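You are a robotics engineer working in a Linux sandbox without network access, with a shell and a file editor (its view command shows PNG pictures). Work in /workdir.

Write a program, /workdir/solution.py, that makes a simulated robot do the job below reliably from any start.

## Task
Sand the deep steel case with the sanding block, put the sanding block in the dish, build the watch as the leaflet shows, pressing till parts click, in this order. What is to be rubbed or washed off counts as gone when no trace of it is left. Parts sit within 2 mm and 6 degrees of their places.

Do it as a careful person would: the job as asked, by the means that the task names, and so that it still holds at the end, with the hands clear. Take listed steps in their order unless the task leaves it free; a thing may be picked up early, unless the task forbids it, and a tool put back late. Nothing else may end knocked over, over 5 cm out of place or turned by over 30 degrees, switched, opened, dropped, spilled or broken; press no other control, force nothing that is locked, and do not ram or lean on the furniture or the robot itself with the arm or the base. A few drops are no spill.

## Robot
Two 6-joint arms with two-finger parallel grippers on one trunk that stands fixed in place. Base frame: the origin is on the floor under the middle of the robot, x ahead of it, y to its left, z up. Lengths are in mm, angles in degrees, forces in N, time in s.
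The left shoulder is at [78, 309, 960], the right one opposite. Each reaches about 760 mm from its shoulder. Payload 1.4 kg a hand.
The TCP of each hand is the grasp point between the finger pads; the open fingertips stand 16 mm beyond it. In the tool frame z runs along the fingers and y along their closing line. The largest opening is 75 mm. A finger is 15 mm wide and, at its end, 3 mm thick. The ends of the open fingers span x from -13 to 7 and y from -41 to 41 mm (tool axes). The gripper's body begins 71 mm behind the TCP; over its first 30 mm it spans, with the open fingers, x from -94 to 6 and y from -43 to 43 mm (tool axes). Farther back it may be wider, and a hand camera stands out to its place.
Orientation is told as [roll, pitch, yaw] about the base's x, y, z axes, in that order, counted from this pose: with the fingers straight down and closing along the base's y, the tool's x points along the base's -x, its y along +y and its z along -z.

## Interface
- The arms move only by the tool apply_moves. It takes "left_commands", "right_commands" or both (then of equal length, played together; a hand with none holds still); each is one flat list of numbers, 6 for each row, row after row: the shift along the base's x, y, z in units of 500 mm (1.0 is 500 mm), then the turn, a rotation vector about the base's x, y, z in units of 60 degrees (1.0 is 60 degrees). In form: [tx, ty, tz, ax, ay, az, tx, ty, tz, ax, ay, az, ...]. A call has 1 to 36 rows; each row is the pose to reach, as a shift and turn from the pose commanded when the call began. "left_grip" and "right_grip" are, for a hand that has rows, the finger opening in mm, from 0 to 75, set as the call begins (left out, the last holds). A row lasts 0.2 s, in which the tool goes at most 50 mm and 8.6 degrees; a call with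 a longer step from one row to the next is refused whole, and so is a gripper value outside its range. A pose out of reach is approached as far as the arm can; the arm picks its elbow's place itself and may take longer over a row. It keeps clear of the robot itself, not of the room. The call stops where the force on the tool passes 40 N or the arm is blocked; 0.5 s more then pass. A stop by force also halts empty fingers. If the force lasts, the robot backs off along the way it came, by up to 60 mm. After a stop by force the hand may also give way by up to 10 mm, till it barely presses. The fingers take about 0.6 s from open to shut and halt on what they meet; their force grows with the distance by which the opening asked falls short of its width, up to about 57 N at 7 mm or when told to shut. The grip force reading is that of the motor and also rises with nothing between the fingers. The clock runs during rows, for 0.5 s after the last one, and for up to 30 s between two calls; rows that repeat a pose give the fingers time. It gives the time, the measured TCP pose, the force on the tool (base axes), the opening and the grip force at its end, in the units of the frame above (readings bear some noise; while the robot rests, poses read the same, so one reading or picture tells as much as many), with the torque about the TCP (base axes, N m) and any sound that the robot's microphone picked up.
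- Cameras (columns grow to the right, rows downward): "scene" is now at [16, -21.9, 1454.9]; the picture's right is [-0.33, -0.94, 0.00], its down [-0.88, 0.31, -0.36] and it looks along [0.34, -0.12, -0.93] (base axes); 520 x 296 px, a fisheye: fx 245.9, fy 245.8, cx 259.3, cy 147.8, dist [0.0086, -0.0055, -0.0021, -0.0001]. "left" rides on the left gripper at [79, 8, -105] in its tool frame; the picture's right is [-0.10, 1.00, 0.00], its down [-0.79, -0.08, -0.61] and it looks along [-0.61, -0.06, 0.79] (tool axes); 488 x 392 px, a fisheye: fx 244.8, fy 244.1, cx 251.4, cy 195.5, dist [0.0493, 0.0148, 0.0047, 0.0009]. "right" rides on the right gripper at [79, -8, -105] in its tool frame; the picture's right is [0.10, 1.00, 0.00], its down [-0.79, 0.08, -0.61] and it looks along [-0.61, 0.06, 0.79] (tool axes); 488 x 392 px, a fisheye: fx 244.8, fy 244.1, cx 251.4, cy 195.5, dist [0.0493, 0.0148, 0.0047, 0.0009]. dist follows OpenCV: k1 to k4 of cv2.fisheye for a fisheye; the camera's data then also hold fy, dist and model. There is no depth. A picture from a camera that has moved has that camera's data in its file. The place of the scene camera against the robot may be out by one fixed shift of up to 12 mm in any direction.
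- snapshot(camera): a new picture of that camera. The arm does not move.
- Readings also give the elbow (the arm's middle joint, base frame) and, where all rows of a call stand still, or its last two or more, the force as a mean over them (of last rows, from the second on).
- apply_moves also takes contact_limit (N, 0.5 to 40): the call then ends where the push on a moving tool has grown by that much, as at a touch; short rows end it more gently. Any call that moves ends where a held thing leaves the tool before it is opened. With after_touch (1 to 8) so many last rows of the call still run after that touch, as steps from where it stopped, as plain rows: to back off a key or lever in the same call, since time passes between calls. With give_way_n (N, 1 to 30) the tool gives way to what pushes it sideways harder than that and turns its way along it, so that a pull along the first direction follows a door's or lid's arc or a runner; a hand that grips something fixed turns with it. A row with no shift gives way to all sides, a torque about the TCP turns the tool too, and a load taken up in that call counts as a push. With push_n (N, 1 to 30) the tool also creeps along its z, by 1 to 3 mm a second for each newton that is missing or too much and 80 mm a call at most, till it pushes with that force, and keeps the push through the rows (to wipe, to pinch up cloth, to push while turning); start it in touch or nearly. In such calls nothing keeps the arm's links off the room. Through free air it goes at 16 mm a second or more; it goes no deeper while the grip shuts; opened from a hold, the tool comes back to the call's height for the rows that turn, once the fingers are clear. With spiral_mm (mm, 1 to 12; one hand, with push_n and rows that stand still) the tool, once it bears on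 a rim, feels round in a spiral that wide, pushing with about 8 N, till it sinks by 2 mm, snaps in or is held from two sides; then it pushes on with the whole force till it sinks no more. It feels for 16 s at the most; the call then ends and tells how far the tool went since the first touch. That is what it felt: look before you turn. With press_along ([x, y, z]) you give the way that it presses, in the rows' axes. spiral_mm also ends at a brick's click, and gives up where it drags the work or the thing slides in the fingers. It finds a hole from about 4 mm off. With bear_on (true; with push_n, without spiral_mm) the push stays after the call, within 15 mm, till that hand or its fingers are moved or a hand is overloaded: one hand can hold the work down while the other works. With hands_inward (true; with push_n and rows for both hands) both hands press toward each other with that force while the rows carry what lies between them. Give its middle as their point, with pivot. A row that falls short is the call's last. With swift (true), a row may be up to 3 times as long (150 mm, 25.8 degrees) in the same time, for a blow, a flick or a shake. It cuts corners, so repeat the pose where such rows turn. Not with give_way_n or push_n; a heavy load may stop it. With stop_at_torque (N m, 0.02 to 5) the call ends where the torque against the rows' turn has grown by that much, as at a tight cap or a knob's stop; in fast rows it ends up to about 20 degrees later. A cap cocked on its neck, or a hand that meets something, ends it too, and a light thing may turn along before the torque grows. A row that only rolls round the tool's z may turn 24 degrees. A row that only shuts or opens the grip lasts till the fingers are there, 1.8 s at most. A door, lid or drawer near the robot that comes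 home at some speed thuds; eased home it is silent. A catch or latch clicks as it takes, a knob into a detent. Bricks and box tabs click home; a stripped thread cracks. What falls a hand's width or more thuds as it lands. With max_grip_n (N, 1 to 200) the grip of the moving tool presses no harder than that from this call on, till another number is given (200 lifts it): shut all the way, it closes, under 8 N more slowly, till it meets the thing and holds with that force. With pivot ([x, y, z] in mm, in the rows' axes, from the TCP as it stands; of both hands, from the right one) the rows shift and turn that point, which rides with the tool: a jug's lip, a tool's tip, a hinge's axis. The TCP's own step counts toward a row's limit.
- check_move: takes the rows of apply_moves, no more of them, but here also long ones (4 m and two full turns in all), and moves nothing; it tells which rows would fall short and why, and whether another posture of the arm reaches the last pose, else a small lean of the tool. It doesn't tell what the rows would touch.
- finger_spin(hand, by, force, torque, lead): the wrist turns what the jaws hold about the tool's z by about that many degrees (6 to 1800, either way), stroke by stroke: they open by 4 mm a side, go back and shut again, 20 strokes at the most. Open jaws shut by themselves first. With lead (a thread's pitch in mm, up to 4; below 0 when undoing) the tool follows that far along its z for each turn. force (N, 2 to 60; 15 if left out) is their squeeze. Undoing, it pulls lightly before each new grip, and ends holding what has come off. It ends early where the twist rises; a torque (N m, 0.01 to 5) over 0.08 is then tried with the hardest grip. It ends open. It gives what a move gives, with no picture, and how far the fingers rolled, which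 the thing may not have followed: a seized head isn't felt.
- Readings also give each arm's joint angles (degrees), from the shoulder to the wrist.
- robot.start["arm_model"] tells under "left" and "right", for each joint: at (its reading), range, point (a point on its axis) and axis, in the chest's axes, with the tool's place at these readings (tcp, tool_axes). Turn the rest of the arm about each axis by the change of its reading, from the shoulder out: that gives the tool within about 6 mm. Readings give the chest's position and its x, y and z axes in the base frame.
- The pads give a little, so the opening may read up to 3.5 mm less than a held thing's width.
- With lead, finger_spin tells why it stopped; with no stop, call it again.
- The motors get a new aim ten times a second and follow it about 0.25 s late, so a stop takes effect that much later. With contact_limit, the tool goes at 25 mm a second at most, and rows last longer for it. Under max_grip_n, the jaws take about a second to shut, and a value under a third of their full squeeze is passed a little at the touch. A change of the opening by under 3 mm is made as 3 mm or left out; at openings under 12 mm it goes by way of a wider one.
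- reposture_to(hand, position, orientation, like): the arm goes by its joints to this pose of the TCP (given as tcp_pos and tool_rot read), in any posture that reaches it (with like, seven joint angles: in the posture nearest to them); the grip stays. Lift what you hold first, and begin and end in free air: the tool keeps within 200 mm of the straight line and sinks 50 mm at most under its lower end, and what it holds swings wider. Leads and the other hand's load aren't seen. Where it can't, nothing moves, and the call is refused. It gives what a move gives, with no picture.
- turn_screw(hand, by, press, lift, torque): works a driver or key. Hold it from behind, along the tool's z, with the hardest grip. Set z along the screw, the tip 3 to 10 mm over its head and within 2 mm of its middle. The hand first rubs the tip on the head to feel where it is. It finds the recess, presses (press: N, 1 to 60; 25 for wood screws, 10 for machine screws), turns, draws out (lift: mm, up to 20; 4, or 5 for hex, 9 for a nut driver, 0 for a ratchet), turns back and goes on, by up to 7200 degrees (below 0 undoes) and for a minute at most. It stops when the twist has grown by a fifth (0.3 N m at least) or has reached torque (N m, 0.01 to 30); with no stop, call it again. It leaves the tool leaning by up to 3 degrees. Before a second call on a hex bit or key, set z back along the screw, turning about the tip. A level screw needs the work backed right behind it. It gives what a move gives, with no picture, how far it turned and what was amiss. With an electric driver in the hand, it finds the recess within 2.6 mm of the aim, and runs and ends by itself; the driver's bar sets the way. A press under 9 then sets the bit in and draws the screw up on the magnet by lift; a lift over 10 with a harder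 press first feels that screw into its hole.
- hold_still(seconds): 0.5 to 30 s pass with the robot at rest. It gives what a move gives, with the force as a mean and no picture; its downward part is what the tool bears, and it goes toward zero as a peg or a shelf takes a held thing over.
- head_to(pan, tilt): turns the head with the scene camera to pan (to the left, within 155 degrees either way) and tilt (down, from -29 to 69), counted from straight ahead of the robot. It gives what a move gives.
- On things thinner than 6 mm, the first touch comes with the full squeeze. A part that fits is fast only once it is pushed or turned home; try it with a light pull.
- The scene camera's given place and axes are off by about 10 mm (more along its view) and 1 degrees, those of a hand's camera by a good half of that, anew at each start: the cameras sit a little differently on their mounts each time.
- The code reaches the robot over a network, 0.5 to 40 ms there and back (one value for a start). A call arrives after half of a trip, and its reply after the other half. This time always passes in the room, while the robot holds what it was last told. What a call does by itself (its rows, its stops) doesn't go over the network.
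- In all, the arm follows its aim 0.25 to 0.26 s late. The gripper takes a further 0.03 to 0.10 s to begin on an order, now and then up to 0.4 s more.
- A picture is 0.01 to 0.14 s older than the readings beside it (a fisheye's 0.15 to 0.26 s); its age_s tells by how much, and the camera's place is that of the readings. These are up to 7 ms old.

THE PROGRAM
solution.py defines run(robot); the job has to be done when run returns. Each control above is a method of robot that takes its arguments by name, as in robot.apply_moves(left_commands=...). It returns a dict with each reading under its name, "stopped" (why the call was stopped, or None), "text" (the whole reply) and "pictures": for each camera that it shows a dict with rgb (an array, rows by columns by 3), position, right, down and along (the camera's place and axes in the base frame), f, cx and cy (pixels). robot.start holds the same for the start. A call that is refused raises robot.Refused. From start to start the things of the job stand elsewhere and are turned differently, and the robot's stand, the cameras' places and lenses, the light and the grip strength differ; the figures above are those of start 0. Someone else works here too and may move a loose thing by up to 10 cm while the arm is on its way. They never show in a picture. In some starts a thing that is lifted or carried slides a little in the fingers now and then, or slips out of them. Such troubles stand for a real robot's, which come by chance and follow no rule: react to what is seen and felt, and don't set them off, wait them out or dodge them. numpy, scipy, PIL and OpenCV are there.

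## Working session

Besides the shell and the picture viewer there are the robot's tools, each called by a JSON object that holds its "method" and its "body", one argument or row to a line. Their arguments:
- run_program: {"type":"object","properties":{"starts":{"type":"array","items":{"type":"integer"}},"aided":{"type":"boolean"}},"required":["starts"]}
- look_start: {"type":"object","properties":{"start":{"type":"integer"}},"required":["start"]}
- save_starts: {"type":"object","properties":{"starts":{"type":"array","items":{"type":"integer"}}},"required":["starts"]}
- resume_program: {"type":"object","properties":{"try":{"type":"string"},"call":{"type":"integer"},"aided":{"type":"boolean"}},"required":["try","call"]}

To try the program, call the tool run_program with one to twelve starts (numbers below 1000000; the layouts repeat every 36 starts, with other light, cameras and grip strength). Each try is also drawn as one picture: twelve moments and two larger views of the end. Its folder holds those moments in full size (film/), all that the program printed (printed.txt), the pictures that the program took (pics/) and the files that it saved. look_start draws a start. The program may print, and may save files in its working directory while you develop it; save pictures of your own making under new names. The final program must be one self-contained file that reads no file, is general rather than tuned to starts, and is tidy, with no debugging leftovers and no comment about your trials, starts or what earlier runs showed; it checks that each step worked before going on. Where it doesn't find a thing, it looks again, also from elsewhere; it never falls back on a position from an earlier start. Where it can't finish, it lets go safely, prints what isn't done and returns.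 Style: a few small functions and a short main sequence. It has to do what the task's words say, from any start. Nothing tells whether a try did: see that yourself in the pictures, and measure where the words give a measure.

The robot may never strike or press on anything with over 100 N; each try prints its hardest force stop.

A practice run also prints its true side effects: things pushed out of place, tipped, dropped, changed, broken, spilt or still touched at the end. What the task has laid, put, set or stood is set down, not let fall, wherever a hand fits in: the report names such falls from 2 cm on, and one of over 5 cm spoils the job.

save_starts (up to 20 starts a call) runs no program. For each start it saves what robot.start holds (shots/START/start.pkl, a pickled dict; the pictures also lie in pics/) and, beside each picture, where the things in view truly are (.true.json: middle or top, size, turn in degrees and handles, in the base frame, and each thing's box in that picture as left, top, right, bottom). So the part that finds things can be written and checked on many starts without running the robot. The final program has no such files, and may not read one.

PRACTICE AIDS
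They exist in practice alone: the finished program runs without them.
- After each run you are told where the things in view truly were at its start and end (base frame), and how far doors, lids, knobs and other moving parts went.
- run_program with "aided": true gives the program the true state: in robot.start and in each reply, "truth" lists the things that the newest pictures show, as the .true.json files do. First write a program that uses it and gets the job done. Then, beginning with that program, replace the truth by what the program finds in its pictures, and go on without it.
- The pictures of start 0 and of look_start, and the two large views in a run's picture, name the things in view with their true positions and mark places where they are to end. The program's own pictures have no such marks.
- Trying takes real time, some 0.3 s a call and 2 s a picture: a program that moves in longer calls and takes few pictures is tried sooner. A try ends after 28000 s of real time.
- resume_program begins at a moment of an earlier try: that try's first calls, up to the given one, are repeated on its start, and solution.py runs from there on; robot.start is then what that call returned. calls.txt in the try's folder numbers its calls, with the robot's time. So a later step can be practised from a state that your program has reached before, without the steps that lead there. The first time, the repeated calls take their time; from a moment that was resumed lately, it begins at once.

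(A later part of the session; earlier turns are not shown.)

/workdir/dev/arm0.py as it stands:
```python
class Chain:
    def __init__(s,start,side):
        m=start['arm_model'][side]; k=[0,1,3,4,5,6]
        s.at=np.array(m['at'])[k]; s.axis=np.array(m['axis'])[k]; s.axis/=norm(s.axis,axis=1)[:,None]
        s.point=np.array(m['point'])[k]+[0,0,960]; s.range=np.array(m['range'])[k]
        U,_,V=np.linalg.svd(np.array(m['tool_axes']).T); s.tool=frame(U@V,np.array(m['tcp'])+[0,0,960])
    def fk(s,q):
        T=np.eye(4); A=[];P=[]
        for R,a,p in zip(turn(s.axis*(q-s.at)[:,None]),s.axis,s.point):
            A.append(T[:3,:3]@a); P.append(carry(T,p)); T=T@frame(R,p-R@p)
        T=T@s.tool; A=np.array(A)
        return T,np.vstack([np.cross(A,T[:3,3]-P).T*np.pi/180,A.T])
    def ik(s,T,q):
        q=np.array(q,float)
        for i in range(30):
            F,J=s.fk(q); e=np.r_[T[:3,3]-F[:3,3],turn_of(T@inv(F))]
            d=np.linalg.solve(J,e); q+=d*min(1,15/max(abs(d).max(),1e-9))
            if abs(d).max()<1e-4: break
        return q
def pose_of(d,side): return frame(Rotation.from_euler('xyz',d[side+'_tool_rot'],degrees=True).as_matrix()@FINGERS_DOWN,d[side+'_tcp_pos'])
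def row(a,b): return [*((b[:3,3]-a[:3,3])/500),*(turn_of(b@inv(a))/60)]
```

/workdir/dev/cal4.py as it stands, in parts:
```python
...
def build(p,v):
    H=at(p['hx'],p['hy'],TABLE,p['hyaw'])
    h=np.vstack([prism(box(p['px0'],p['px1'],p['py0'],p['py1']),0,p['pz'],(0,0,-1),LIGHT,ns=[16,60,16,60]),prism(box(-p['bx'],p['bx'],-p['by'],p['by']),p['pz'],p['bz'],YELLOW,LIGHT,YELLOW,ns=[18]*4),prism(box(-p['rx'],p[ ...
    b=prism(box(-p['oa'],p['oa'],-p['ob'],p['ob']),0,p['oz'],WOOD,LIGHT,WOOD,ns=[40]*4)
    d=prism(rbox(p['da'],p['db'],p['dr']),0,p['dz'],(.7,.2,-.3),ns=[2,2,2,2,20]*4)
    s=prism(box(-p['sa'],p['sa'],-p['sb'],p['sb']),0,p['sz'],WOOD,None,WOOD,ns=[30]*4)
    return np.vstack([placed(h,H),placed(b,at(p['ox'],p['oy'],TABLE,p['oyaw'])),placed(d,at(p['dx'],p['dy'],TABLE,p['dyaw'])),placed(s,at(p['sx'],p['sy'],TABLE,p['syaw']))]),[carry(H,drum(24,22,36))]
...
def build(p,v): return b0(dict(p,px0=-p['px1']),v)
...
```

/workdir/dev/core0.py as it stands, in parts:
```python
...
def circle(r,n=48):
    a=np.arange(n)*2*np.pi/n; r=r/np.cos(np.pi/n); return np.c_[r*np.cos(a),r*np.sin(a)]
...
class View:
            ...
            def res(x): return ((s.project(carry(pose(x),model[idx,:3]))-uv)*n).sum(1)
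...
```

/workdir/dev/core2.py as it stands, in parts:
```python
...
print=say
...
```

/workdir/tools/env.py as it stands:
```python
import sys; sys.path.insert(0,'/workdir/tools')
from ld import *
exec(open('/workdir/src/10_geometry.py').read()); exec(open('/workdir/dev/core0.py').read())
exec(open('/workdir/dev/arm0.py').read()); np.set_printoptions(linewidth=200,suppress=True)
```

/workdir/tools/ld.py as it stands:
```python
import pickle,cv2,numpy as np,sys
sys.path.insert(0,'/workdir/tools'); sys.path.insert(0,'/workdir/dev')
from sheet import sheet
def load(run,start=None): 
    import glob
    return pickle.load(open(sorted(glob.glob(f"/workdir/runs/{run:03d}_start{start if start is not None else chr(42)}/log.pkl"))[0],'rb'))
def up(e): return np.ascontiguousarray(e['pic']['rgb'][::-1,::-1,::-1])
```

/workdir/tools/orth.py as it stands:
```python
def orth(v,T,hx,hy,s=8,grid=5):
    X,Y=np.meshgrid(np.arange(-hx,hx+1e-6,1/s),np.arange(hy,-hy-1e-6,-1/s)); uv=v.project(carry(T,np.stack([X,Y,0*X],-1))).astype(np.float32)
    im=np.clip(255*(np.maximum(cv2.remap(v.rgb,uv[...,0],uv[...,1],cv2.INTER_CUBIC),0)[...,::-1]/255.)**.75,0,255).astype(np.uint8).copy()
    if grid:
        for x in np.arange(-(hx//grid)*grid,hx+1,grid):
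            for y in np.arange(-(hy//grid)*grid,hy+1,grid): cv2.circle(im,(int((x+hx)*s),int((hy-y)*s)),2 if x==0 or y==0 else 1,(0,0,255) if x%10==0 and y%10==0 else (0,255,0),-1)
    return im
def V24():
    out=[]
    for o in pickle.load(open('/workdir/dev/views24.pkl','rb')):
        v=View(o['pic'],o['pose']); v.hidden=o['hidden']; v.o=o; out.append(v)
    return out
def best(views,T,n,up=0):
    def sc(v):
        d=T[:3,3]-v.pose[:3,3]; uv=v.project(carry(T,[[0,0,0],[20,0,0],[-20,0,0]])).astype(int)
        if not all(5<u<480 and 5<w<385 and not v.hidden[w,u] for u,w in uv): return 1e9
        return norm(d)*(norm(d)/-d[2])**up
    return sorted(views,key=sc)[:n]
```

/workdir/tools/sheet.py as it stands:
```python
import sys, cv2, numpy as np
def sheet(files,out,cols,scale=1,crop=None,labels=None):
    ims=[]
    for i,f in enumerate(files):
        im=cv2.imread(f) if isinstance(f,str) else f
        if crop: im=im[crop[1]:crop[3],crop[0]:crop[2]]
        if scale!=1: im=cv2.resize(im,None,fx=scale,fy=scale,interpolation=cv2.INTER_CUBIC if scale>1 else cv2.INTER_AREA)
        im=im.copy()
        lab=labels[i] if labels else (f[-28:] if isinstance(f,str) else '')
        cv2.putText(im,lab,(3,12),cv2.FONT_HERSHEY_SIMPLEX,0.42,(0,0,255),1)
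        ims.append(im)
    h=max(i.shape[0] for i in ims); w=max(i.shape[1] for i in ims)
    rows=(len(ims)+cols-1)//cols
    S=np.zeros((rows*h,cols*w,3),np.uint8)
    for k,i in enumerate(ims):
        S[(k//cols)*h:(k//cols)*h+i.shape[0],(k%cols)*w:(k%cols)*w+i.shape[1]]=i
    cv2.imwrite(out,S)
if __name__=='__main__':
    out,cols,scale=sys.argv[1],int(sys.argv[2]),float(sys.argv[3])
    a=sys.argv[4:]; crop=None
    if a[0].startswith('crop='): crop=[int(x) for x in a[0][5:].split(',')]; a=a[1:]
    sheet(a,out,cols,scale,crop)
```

View /workdir/v/a.png

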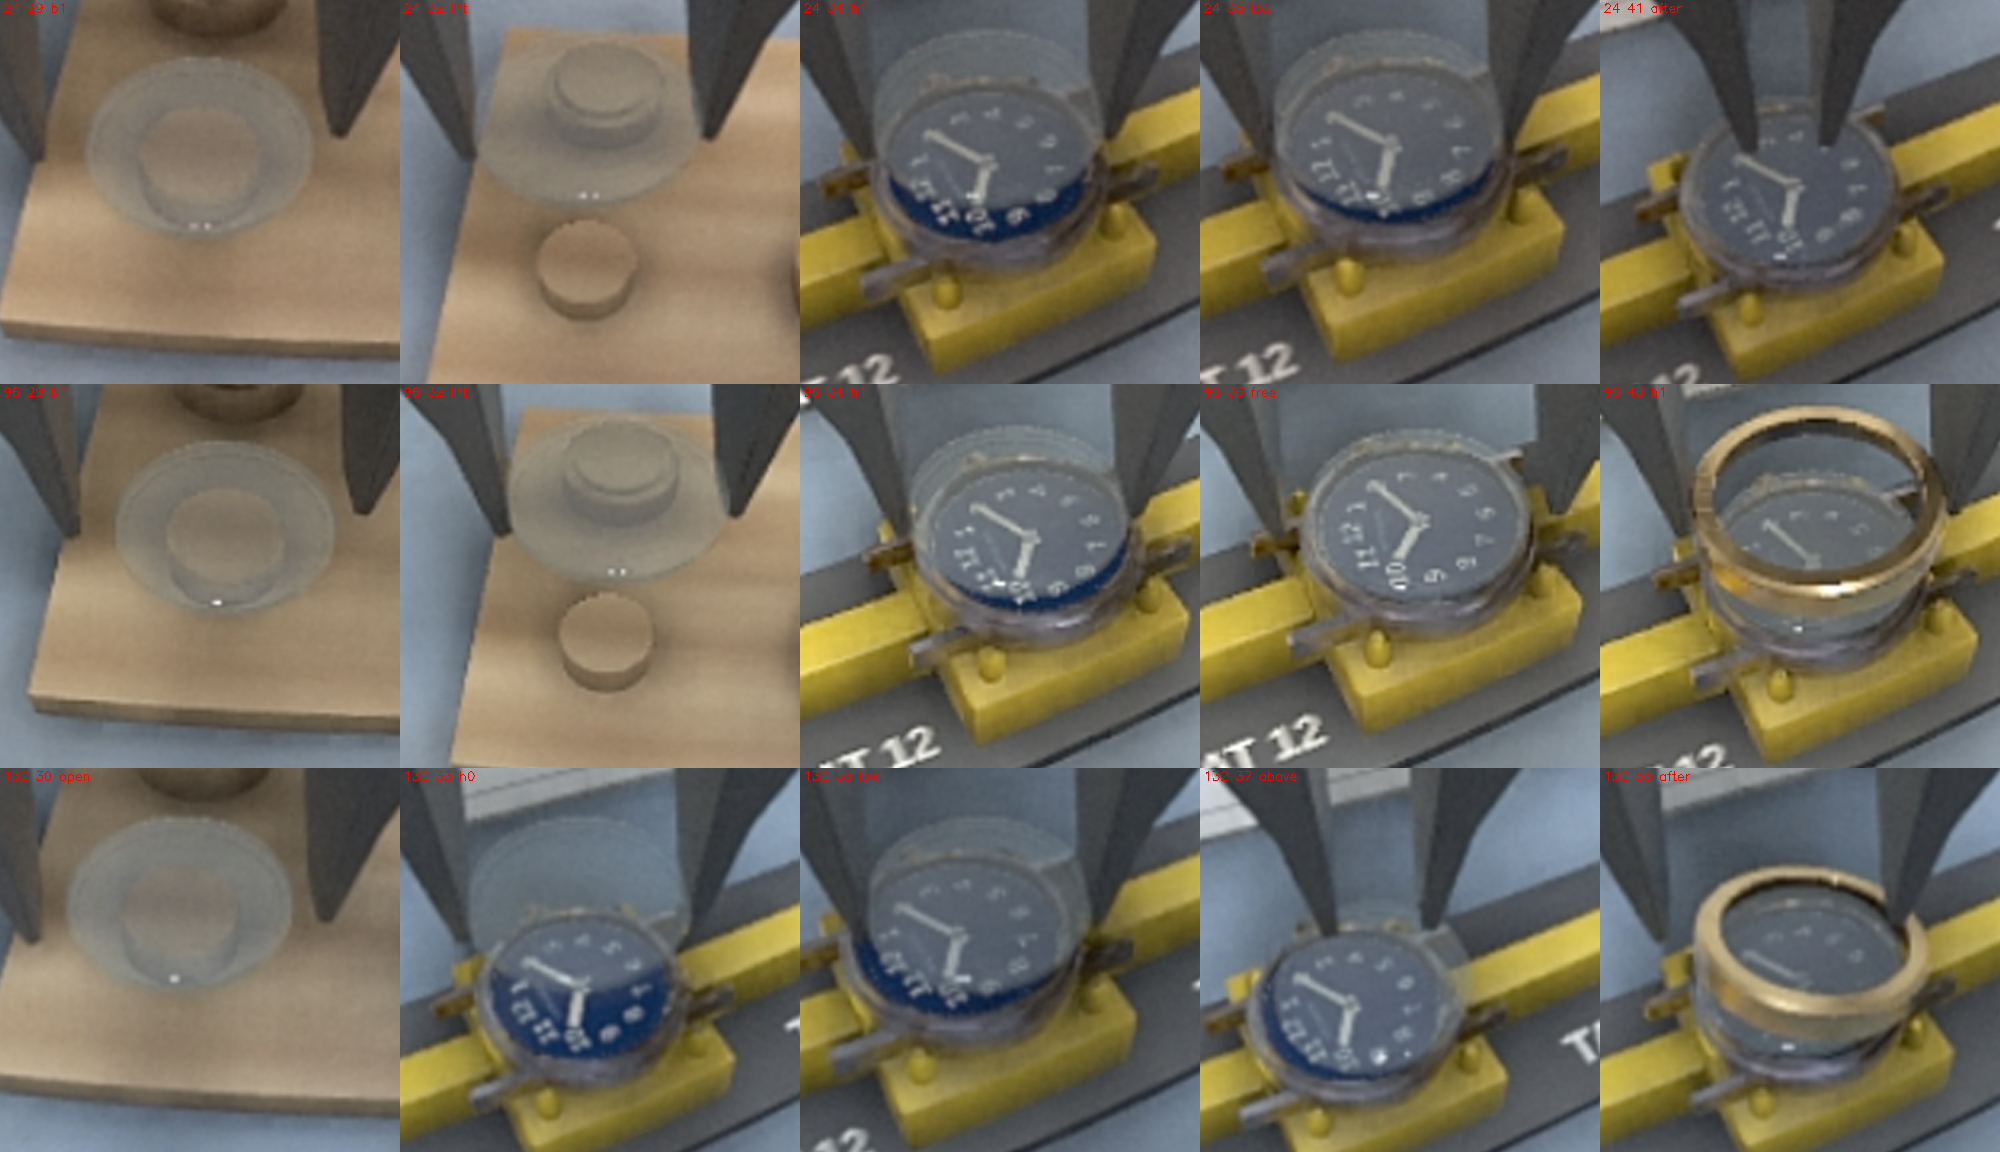

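```bash
cd /workdir; cp src/10_geometry.py dev/geom0.py; sed -i 's#/workdir/src/10_geometry.py#/workdir/dev/geom0.py#' tools/env.py
cat > src/10_geometry.py <<'EOF'
"""Sands the watch case, puts the sanding block in the dish and builds the watch."""
import cv2
import numpy as np
from numpy.linalg import inv, norm
from scipy.ndimage import gaussian_filter1d
from scipy.spatial.transform import Rotation

# ------------------------------------------------------------------ frames (4x4; mm and degrees)

UP = np.array([0.0, 0.0, 1.0])
FINGERS_DOWN = np.diag([-1.0, 1.0, -1.0])
TABLE = 740.0  # the level that each arm's readings are tied to when it looks at the holder


class Trouble(Exception):
    """A step did not work."""


def frame(rot=np.eye(3), pos=(0, 0, 0)):
    pose = np.eye(4)
    pose[:3, :3], pose[:3, 3] = rot, pos
    return pose


def turn(vector):
    return Rotation.from_rotvec(vector, degrees=True).as_matrix()


def turn_of(pose):
    return Rotation.from_matrix(pose[..., :3, :3]).as_rotvec(degrees=True)


def at(x=0.0, y=0.0, z=0.0, yaw=0.0):
    return frame(turn([0, 0, yaw]), (x, y, z))


def yaw_of(pose):
    """Taken from the y axis, so that a tool's yaw does not depend on its lean."""
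    return np.degrees(np.arctan2(-pose[..., 0, 1], pose[..., 1, 1]))


def tilt_of(pose):
    return np.degrees(np.arccos(np.clip(pose[2, 2], -1, 1)))


def levelled(pose, z=None):
    return at(pose[0, 3], pose[1, 3], pose[2, 3] if z is None else z, yaw_of(pose))


def carry(pose, points):
    return np.asarray(points, float) @ pose[:3, :3].T + pose[:3, 3]


def wrap(angle):
    return (angle + 180) % 360 - 180


def apart(a, b):
    """Distance of two frames, seen from above."""
    return norm(a[:2, 3] - b[:2, 3])


def between(start, end, share):
    return frame(turn(share * turn_of(end @ inv(start))) @ start[:3, :3],
                 start[:3, 3] + share * (end[:3, 3] - start[:3, 3]))


def rect(x0, x1, y0, y1):
    return np.array([[x0, y0], [x1, y0], [x1, y1], [x0, y1]], float)


def rounded(half_x, half_y, radius, steps=5):
    angles = np.radians([90 * (corner + share) for corner in range(4) for share in np.linspace(0, 1, steps)])
    centres = np.repeat([[1, 1], [-1, 1], [-1, -1], [1, -1]], steps, 0) * [half_x - radius, half_y - radius]
    return centres + radius * np.c_[np.cos(angles), np.sin(angles)]


def disc(radius, x=0.0, y=0.0, sides=48):
    angles = np.arange(sides) * 2 * np.pi / sides
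    return [x, y] + radius / np.cos(np.pi / sides) * np.c_[np.cos(angles), np.sin(angles)]

EOF
cat > src/20_shapes.py <<'EOF'

# ------------------------------------------------------------------ shapes

# How the colour changes from outside an edge to inside it
YELLOW, WOOD, BLUE, WHITE = (.5, .5, -1), (.7, 0, -.7), (-.8, 0, .4), (0, .2, .6)
LIGHT, DARK, PLATE, LEATHER = (.33, .33, .33), (-.33, -.33, -.33), (0, 0, -1), (0, -.6, -.4)
STEEL, CHINA, EITHER = (-.5, -.5, 1), (.7, .2, -.3), (0, 0, 0)
VEIL = (130, 135, 130)  # not a change, but the colour that the glass draws its background to


def prism_edges(outline, foot, top, rim=None, crease=None, base=None, gap=2.5):
    """Samples of a prism's top outline, of its top edges seen from the front and of its foot.

    Each row holds a point, its tangent, two normals (the edge shows where just one of them faces
    the camera), the way out and the colour change.
    """
    rows = []
    for start, end in zip(outline, np.roll(outline, -1, 0)):
        along = np.r_[(end - start) / norm(end - start), 0]
        out = np.cross(along, UP)
        count = max(1, round(norm(end - start) / gap))
        for share in (np.arange(count) + .5) / count:
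            point = start + share * (end - start)
            kinds = ((top, UP, out, out + UP, rim), (top, UP, -out, out, crease), (foot, out, -UP, out - UP, base))
            rows += [[*point, z, *along, *one, *other, *way, *colour]
                     for z, one, other, way, colour in kinds if colour]
    return np.reshape(rows, (-1, 18))


def flat_edges(outline, z, colour, gap=2.5):
    """Samples of an outline that is drawn on a level face."""
    return prism_edges(outline, z, z, colour, colour, gap=gap)


class Prism:
    """A convex solid, given by its outline (counterclockwise) and heights, and the edges it shows."""

    def __init__(self, outline, foot, top, *colours, **options):
        self.edges = prism_edges(outline, foot, top, *colours, **options)
        self.corners = np.array([[*point, z] for point in outline for z in (foot, top)])
        out = (np.roll(outline, -1, 0) - outline) @ [[0, -1], [1, 0]]
        out /= norm(out, axis=1)[:, None]
        self.normals = np.vstack([UP, -UP, np.c_[out, np.zeros(len(out))]])
        self.offsets = np.r_[top, -foot, (out * outline).sum(1)]

    def hides(self, points, eye, grow):
        """Which points have this solid between them and the eye."""
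        height = points @ self.normals.T - self.offsets - grow
        rate = (eye - points) @ self.normals.T
        cross = -height / np.where(abs(rate) < 1e-9, 1e-9, rate)
        enter = np.where(rate < 0, cross, 0).max(1, initial=0)
        return enter < np.where(rate >= 0, cross, 1).min(1, initial=1)

    def clearance(self, points):
        """How far points lie outside; resting on the top counts as clear."""
        height = points @ self.normals.T - self.offsets
        height[..., 0] += 4
        return height.max(-1)


class Thing:
    """A rigid thing. Its frame lies in its foot; pose is None until it is found."""

    def __init__(self, name, solids, marks=(), looks=(), level=0.0, width=0.0, grips=()):
        self.name, self.solids = name, solids
        self.edges = np.vstack([solid.edges for solid in solids] + list(marks))
        self.corners = np.vstack([solid.corners for solid in solids])
        self.looks, self.level = looks, level  # colour patches that it is searched by, and their height
        self.width, self.grips = width, grips  # where the fingertips may hold it
        self.pose = None

EOF
cat > src/30_view.py <<'EOF'

# ------------------------------------------------------------------ pictures

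TABLE_COLOUR = np.array([130.0, 152.0, 182.0])  # pictures are balanced so that the table looks like this


def camera_pose(picture):
    left, _, right = np.linalg.svd(np.array([picture["right"], picture["down"], picture["along"]]).T)
    return frame(left @ right, picture["position"])


class View:
    """A fisheye picture with the camera's pose in the room."""

    def __init__(self, picture, pose, balance=1.0):
        self.picture, self.pose = picture, pose
        self.rgb = (picture["rgb"] * balance).astype(np.float32)
        self.hidden = (cv2.blur(picture["rgb"].max(2), (5, 5)) < 4).astype(np.uint8)
        self.hidden = cv2.dilate(self.hidden, np.ones((9, 9)))

    def project(self, points):
        lens, local = self.picture, carry(inv(self.pose), points)
        radius = np.hypot(local[..., 0], local[..., 1]) + 1e-12
        angle = np.arctan2(radius, local[..., 2])
        scale = angle * np.polyval([*lens["dist"][::-1], 1], angle ** 2) / radius
        return local[..., :2] * scale[..., None] * [lens["f"], lens["fy"]] + [lens["cx"], lens["cy"]]

    def hide(self, corners):
        hull = cv2.convexHull(np.round(self.project(corners)).astype(np.int32))
        cv2.fillConvexPoly(self.hidden, hull, 1)
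        cv2.polylines(self.hidden, [hull], True, 1, 4)

    def shows(self, pixels):
        column, row = np.moveaxis(np.round(pixels).astype(int), -1, 0)
        rows, columns = self.hidden.shape
        inside = (column > 3) & (column < columns - 4) & (row > 3) & (row < rows - 4)
        return inside & (self.hidden[row * inside, column * inside] == 0)

    def sample(self, pixels):
        grid = pixels.reshape(len(pixels), -1, 2).astype(np.float32)
        colours = cv2.remap(self.rgb, grid, None, cv2.INTER_CUBIC, borderMode=cv2.BORDER_REPLICATE)
        return colours.reshape(*pixels.shape[:-1], 3)

    def visible_edges(self, thing, pose, others):
        """The thing's edge samples that the camera can see, and how many it could see at best."""
        eye = carry(inv(pose), self.pose[:3, 3])
        sight = thing.edges[:, :3] - eye
        edges = thing.edges[(thing.edges[:, 6:9] * sight).sum(1) * (thing.edges[:, 9:12] * sight).sum(1) < 0]
        for solid in thing.solids:
            edges = edges[~solid.hides(edges[:, :3], eye, -.4)]
        possible = len(edges)
        edges = edges[self.shows(self.project(carry(pose, edges[:, :3])))]
        for other in others:
            back = inv(other.pose)
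            for solid in other.solids:
                edges = edges[~solid.hides(carry(back @ pose, edges[:, :3]), carry(back, self.pose[:3, 3]), -.3)]
        return edges, possible

    def trace(self, edges, pose, reach):
        """Looks for each edge sample within so many pixels: gives its place, normal and strength."""
        points = carry(pose, edges[:, :3])
        pixels = self.project(points)
        along, out = (self.project(points + .1 * edges[:, k:k + 3] @ pose[:3, :3].T) - pixels for k in (3, 12))
        along /= norm(along, axis=1)[:, None] + 1e-12
        normal = along[:, ::-1] * [1, -1]
        normal *= np.sign((out * normal).sum(1))[:, None]
        steps = np.arange(-reach - 1.5, reach + 1.6, .5)
        line = pixels[:, None] + steps[:, None] * normal[:, None]
        profile = np.mean([self.sample(line + side * along[:, None]) for side in (-1.3, 0, 1.3)], 0)
        change = -2 * gaussian_filter1d(profile, 1.0, axis=1, order=1, mode="nearest")
        colour = edges[:, None, 15:]
        veiled = (colour - profile) / (norm(colour - profile, axis=2, keepdims=True) + 10)
        expected = np.where(colour.max(2, keepdims=True) > 2, veiled, colour)
        score = np.where(colour.any(2), (change * expected).sum(2), norm(change, axis=2) / 1.7)
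        peaks = np.maximum(score, 0) * (score >= np.roll(score, 1, 1)) * (score > np.roll(score, -1, 1))
        best = 2 + np.argmax((np.sqrt(peaks) * np.exp(-.5 * (steps / reach) ** 2))[:, 2:-2], 1)
        rows = np.arange(len(best))
        before, peak, after = (score[rows, best + k] for k in (-1, 0, 1))
        fine = np.clip(.5 * (before - after) / np.minimum(before - 2 * peak + after, -1e-6), -1, 1)
        return pixels + (steps[best] + .5 * fine)[:, None] * normal, normal, peaks[rows, best]

    def fit(self, thing, guess, spread, reaches=(5, 3, 2, 2), others=()):
        """Fits the thing's edges; spread is the doubt of the guess (shifts, then turns, in its axes).

        Gives the pose and the share of the edges that were found there.
        """
        state, doubt = np.zeros(6), np.array(spread, float) ** -2

        def pose(values):
            return guess @ frame(turn(values[3:]), values[:3])

        def misses(values):
            return ((self.project(carry(pose(values), edges[:, :3])) - pixels) * normal).sum(1)

        for reach in reaches:
            edges, possible = self.visible_edges(thing, pose(state), others)
            if len(edges) < 6:
                return guess, 0.0
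            pixels, normal, strength = self.trace(edges, pose(state), reach)
            for _ in range(4):
                miss = misses(state)
                slope = np.array([misses(state + 1e-3 * unit) - miss for unit in np.eye(6)]) * 1e3
                weight = np.clip(strength / 8, 0, 1) ** 2 / (1 + (4 * miss / reach) ** 2) ** 2 * 4 / reach ** 2
                state -= np.linalg.solve(slope * weight @ slope.T + np.diag(doubt),
                                         slope @ (weight * miss) + doubt * state)
        found = (abs(misses(state)) < .8) & (strength > 3)
        return pose(state), found.sum() / max(len(found), .35 * possible)

EOF
cat > tools/new.py <<'EOF'
import sys,glob; sys.path.insert(0,'/workdir/tools')
from ld import *
for _f in sorted(glob.glob('/workdir/src/*.py')): exec(compile(open(_f).read(),_f,'exec'))
np.set_printoptions(linewidth=200,suppress=True)
def r1(x): return np.round(x,1)
def r2(x): return np.round(x,2)
exec(open('/workdir/tools/orth.py').read())
def table_gain(rgb):
    c=rgb[:200].reshape(-1,3).astype(float); c=c[c.sum(1)>150]; b=(c[:,2]-c[:,0])/c.sum(1); return TABLE_COLOUR/np.median(c[b>np.percentile(b,75)],0)
def V24():
    out=[]; G={}
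    O=pickle.load(open('/workdir/dev/views24.pkl','rb'))
    for o in O: G.setdefault((o['start'],o['side']),[]).append(table_gain(o['pic']['rgb']))
    for o in O:
        v=View(o['pic'],o['pose'],np.median(G[o['start'],o['side']],0)); v.hidden|=o['hidden']; v.o=o; out.append(v)
    return out
def mark(v,thing,pose,others=(),reach=2):
    e,_=v.visible_edges(thing,pose,others)
    if len(e)==0: return
    p,n,s=v.trace(e,pose,reach); q=v.project(carry(pose,e[:,:3])); v.marks=getattr(v,'marks',[])+[(q,(abs(((q-p)*n).sum(1))<.8)&(s>3))]
def draw(v,scale=3,crop=None,at=None,size=60):
    im=cv2.resize(np.clip(255*(v.rgb[...,::-1]/255.)**.75,0,255).astype(np.uint8),None,fx=scale,fy=scale,interpolation=cv2.INTER_CUBIC)
    for q,good in getattr(v,'marks',[]):
        for a,g in zip(q,good): cv2.circle(im,tuple(np.round((a+.5)*scale-.5).astype(int)),1 if scale>2.4 else 0,(0,255,0) if g else (0,0,255),-1)
    if at is not None:
        c=v.project(at[:3,3]); im=cv2.getRectSubPix(im,(int(2*size*scale),int(1.6*size*scale)),tuple(float(a) for a in np.round((c+.5)*scale-.5)))
    im=im[::-1,::-1]
    if crop: im=im[int(crop[1]*scale):int(crop[3]*scale),int(crop[0]*scale):int(crop[2]*scale)]
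    return im.copy()
def tune(views,build,p0,sig={},free=None,rounds=(3,2,2),dflt=1.5):
    """fit shape parameters; each view has .T (thing pose), optional .others; free = per-view spread of the pose"""
    keys=list(p0); x0=np.array([p0[k] for k in keys],float); x=x0.copy(); S=np.array([sig.get(k,dflt) for k in keys]); D=lambda x:dict(zip(keys,x))
    for v in views: v.d=np.zeros(6)
    P=lambda v,d:v.T@frame(turn(d[3:]),d[:3]); F=np.array(free if free else [1e-3]*6,float)**-2
    for reach in rounds:
        t=build(D(x)); ts=[build(D(x+1e-4*e)) for e in np.eye(len(x))]; dP=np.array([(u.edges[:,:3]-t.edges[:,:3])/1e-4 for u in ts])
        t.edges=np.c_[t.edges]; index={tuple(r):i for i,r in enumerate(t.edges)}; xb=x.copy(); obs=[]
        for v in views:
            e,_=v.visible_edges(t,P(v,v.d),getattr(v,'others',()))
            obs.append((np.array([index[tuple(r)] for r in e]),*v.trace(e,P(v,v.d),reach)) if len(e)>5 else None)
        for it in range(4):
            H=np.diag(S**-2.); g=(x-x0)/S**2; back=[]; R=[]; W=[]
            for v,o in zip(views,obs):
                if o is None: back.append(None); continue
                idx,uv,n,st=o; X=t.edges[idx,:3]+np.tensordot(x-xb,dP[:,idx],1); res=lambda X,d:((v.project(carry(P(v,d),X))-uv)*n).sum(1); r=res(X,v.d)
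                Jp=np.array([(res(X+.01*d[idx],v.d)-r)/.01 for d in dP]).T; Jc=np.array([(res(X,v.d+1e-3*e)-r)/1e-3 for e in np.eye(6)]).T
                w=np.clip(st/8,0,1)**2/(1+(4*r/reach)**2)**2*4/reach**2
                A=Jc.T@(w[:,None]*Jc)+np.diag(F); B=Jc.T@(w[:,None]*Jp); a=Jc.T@(w*r)+F*v.d; Ai=inv(A)
                H+=Jp.T@(w[:,None]*Jp)-B.T@Ai@B; g+=Jp.T@(w*r)-B.T@Ai@a; back.append((Ai,B,a)); R+=list(abs(r)); W+=list((abs(r)<.8)&(st>3))
            dx=-np.linalg.solve(H,g); x+=dx
            for v,b in zip(views,back):
                if b: v.d=v.d-b[0]@(b[2]+b[1]@dx)
    print(t.name,len(views),'med',r2(np.median(R)),'q',r2(np.mean(W)),' '.join(f'{k}={a:.2f}({b:.2f})' for k,a,b in zip(keys,x,np.sqrt(np.diag(inv(H))))))
    t=build(D(x))
    for v in views: v.marks=[]; v.fitted=P(v,v.d); mark(v,t,v.fitted,getattr(v,'others',()))
    return D(x)
EOF
cat > /tmp/b.py <<'EOF'
exec(open('/workdir/tools/new.py').read())
V=V24(); C=at(470.35,99.94,TABLE)
W=[v for v in V if v.o['run']==4 and v.o['tag']=='case']; low=sorted(W,key=lambda v:abs((v.pose[:3,3]-C[:3,3])[2]-25)/norm(v.pose[:3,3]-C[:3,3]))
ims=[draw(v,5,at=C@at(0,0,27),size=48) for v in low[:4]]
B=at(373.87,286.23,TABLE,-119.83); W=[v for v in V if v.o['run']==4 and v.o['tag']=='board']; low=sorted(W,key=lambda v:abs((v.pose[:3,3]-B[:3,3])[2]-25)/norm(v.pose[:3,3]-B[:3,3]))
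ims+=[draw(low[0],5,at=B@at(x,y,19),size=48) for x,y in((-35,28),(35,28),(-35,-28),(35,-28))]
sheet(ims,'/workdir/v/a.png',4,1)
EOF
python /tmp/b.py
```

```text
(no output)
```

View /workdir/v/a.png

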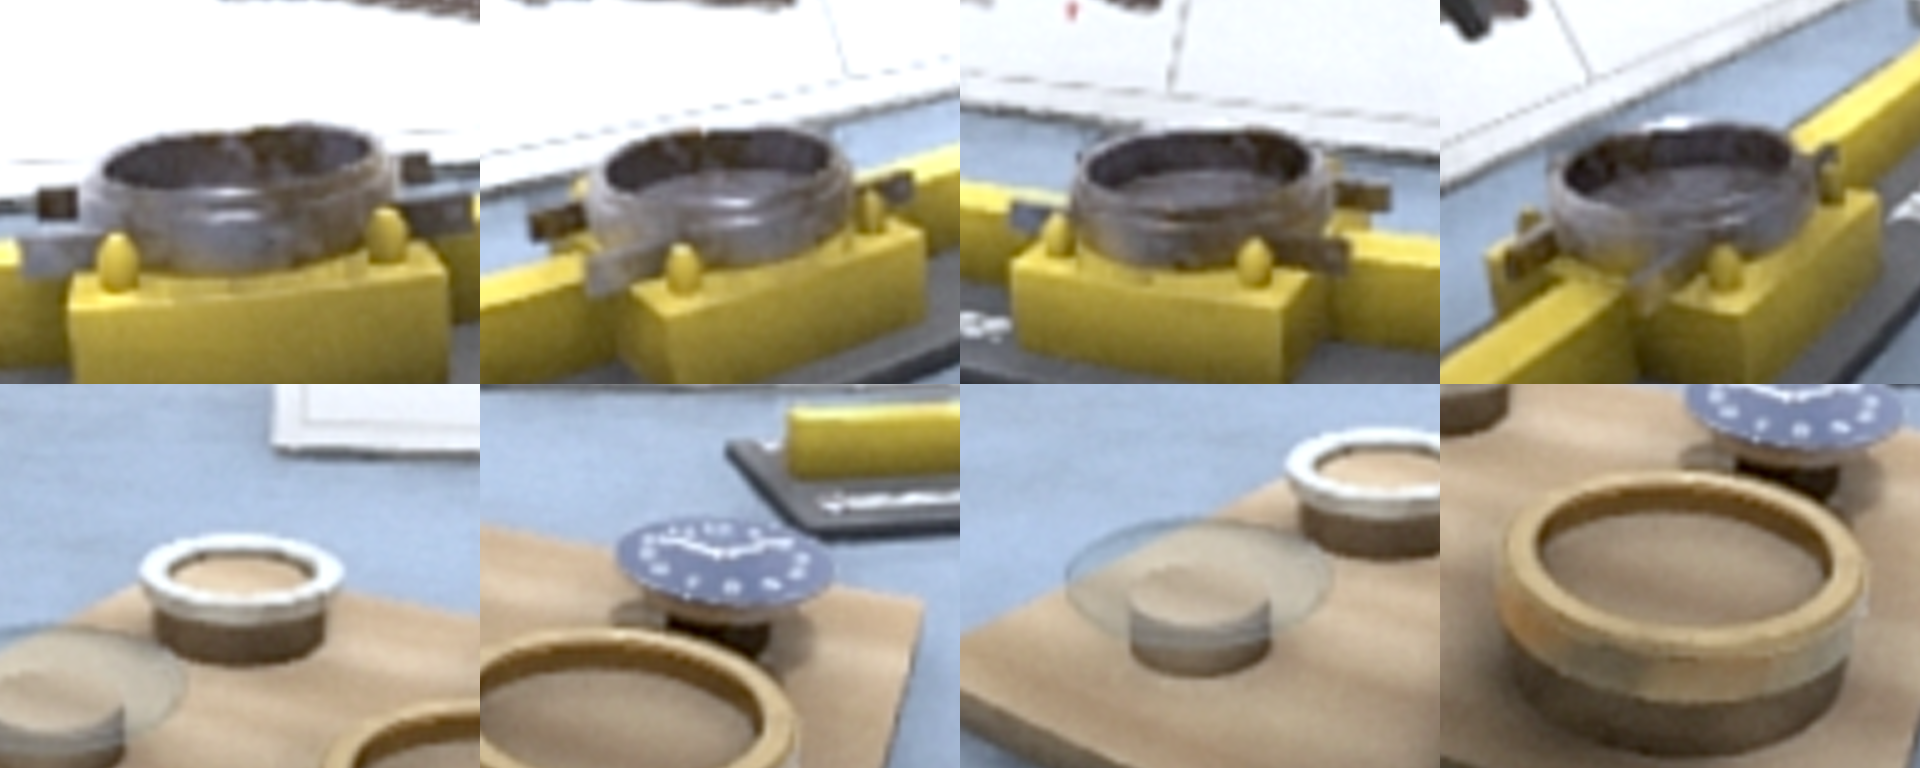

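```bash
cd /workdir; cat > /tmp/b.py <<'EOF'
exec(open('/workdir/tools/new.py').read())
import copy
V=V24(); C=at(470.35,99.94,TABLE); B=at(373.87,286.23,TABLE,-119.83)
holder=Thing('holder',[Prism(rect(-32.2,30.4,-144.1,104.5),0,6),Prism(rect(-24.8,24.8,-22.7,22.7),6,20.6)]+[Prism(disc(2.6,x,y,8),20,28) for x in(-17.5,17.5) for y in (-16.5,16.5)]); holder.pose=C
ims=[]
def sel(W,T,others=(),dmax=230):
    out=[]
    for v in W:
        if norm(v.pose[:3,3]-T[:3,3])<dmax and v.shows(v.project(T[:3,3])): v=copy.copy(v); v.T=T; v.others=others; out.append(v)
    return out
def show(W,k=(0,.4,.7,.95)): 
    ims.extend(draw(W[int(i*len(W))],4.5,at=W[0].T@at(0,0,4),size=52) for i in k)
def case(p):
    lugs=[Prism(rect(*sorted((sx*p['l0'],sx*p['l1'])),*sorted((sy*15,sy*p['ly']))),p['lz0'],p['lz1'],EITHER,None,EITHER,gap=1.3) for sx in(1,-1) for sy in(1,-1)]
    t=Thing('case',[Prism(disc(p['r']),p['z0'],p['z1'],STEEL,None,STEEL),Prism(disc(p['rr']),p['z1'],p['z2'],EITHER),*lugs],[prism_edges(disc(p['ri'])[::-1],0,p['z2'],None,LIGHT)])
    t.edges[:,:2]+=[p['cx'],p['cy']]; return t
W=sel([v for v in V if v.o['run']==4 and v.o['tag']=='case'],C@at(0,0,21.7),[holder])
tune(W,case,dict(cx=0,cy=0,r=21.8,z0=2,z1=8,rr=20.5,z2=11.3,ri=19,l0=10.7,l1=12.8,ly=29.3,lz0=1,lz1=6),dflt=1); show(W)
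WB=[v for v in V if v.o['tag'] in('b0','b1','board')]
def off(t,p): t.edges[:,:2]+=[p['cx'],p['cy']]; return t
def order(v): return 0 if v.o['run']==4 else [o.o for o in WB if o.o['start']==v.o['start'] and o.o['run']==14].index(v.o) if False else v.k
for s in (24,60,96,132):
    for k,v in enumerate([v for v in WB if v.o['start']==s and v.o['run']==14]): v.k=k//2
for v in WB: v.k=getattr(v,'k',0)
W=sel([v for v in WB if v.k<=0],B@at(-35,28,17)); GOLD=(.6,.4,-.2)
tune(W,lambda p:off(Thing('ring',[Prism(disc(p['r']),p['z0'],p['z'],WHITE,None,WHITE)],[flat_edges(disc(p['ri'])[::-1],p['z'],WHITE)]),p),dict(cx=0,cy=0,r=18.5,ri=14.3,z0=1,z=4.5),dict(cx=.3,cy=.3)); show(W)
W=sel([v for v in WB if v.k<=1],B@at(35,28,17))
tune(W,lambda p:off(Thing('dial',[Prism(disc(p['r']),p['z']-.5,p['z'],BLUE,BLUE)]),p),dict(cx=0,cy=0,r=18,z=6),dict(cx=.3,cy=.3)); show(W)
W=sel([v for v in WB if v.k<=2],B@at(-35,-28,17))
tune(W,lambda p:off(Thing('glass',[Prism(disc(p['r']),p['z0'],p['z'],VEIL,None,VEIL)]),p),dict(cx=0,cy=0,r=20,z0=.7,z=2.5),dict(cx=.3,cy=.3)); show(W)
W=sel(WB,B@at(35,-28,17))
tune(W,lambda p:off(Thing('bezel',[Prism(disc(p['r']),p['z0'],p['z1'],EITHER,None,EITHER)],[flat_edges(disc(p['ri'])[::-1],p['z'],GOLD)]),p),dict(cx=0,cy=0,r=23,ri=18.75,z0=0,z1=5,z=7),dict(cx=.3,cy=.3)); show(W)
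sheet(ims,'/workdir/v/a.png',4,1)
EOF
python /tmp/b.py
```

```text
case 16 med 0.46 q 0.66 cx=0.11(0.05) cy=0.15(0.05) r=21.54(0.11) z0=1.74(0.26) z1=8.74(0.32) rr=20.91(0.10) z2=9.97(0.11) ri=19.04(0.09) l0=11.11(0.08) l1=13.63(0.08) ly=29.37(0.13) lz0=-0.05(0.11) lz1=4.76(0.12)
ring 15 med 0.22 q 0.95 cx=-0.12(0.04) cy=0.19(0.07) r=19.06(0.06) ri=14.37(0.04) z0=3.97(0.16) z=2.55(0.12)
dial 23 med 0.17 q 0.98 cx=0.21(0.04) cy=0.15(0.06) r=18.06(0.03) z=5.57(0.08)
glass 32 med 0.41 q 0.68 cx=-0.14(0.05) cy=-0.10(0.06) r=20.39(0.05) z0=0.72(0.17) z=2.95(0.14)
bezel 42 med 0.29 q 0.8 cx=0.04(0.02) cy=-0.04(0.03) r=22.67(0.05) ri=18.73(0.02) z0=-1.87(0.14) z1=5.50(0.10) z=6.00(0.05)
```

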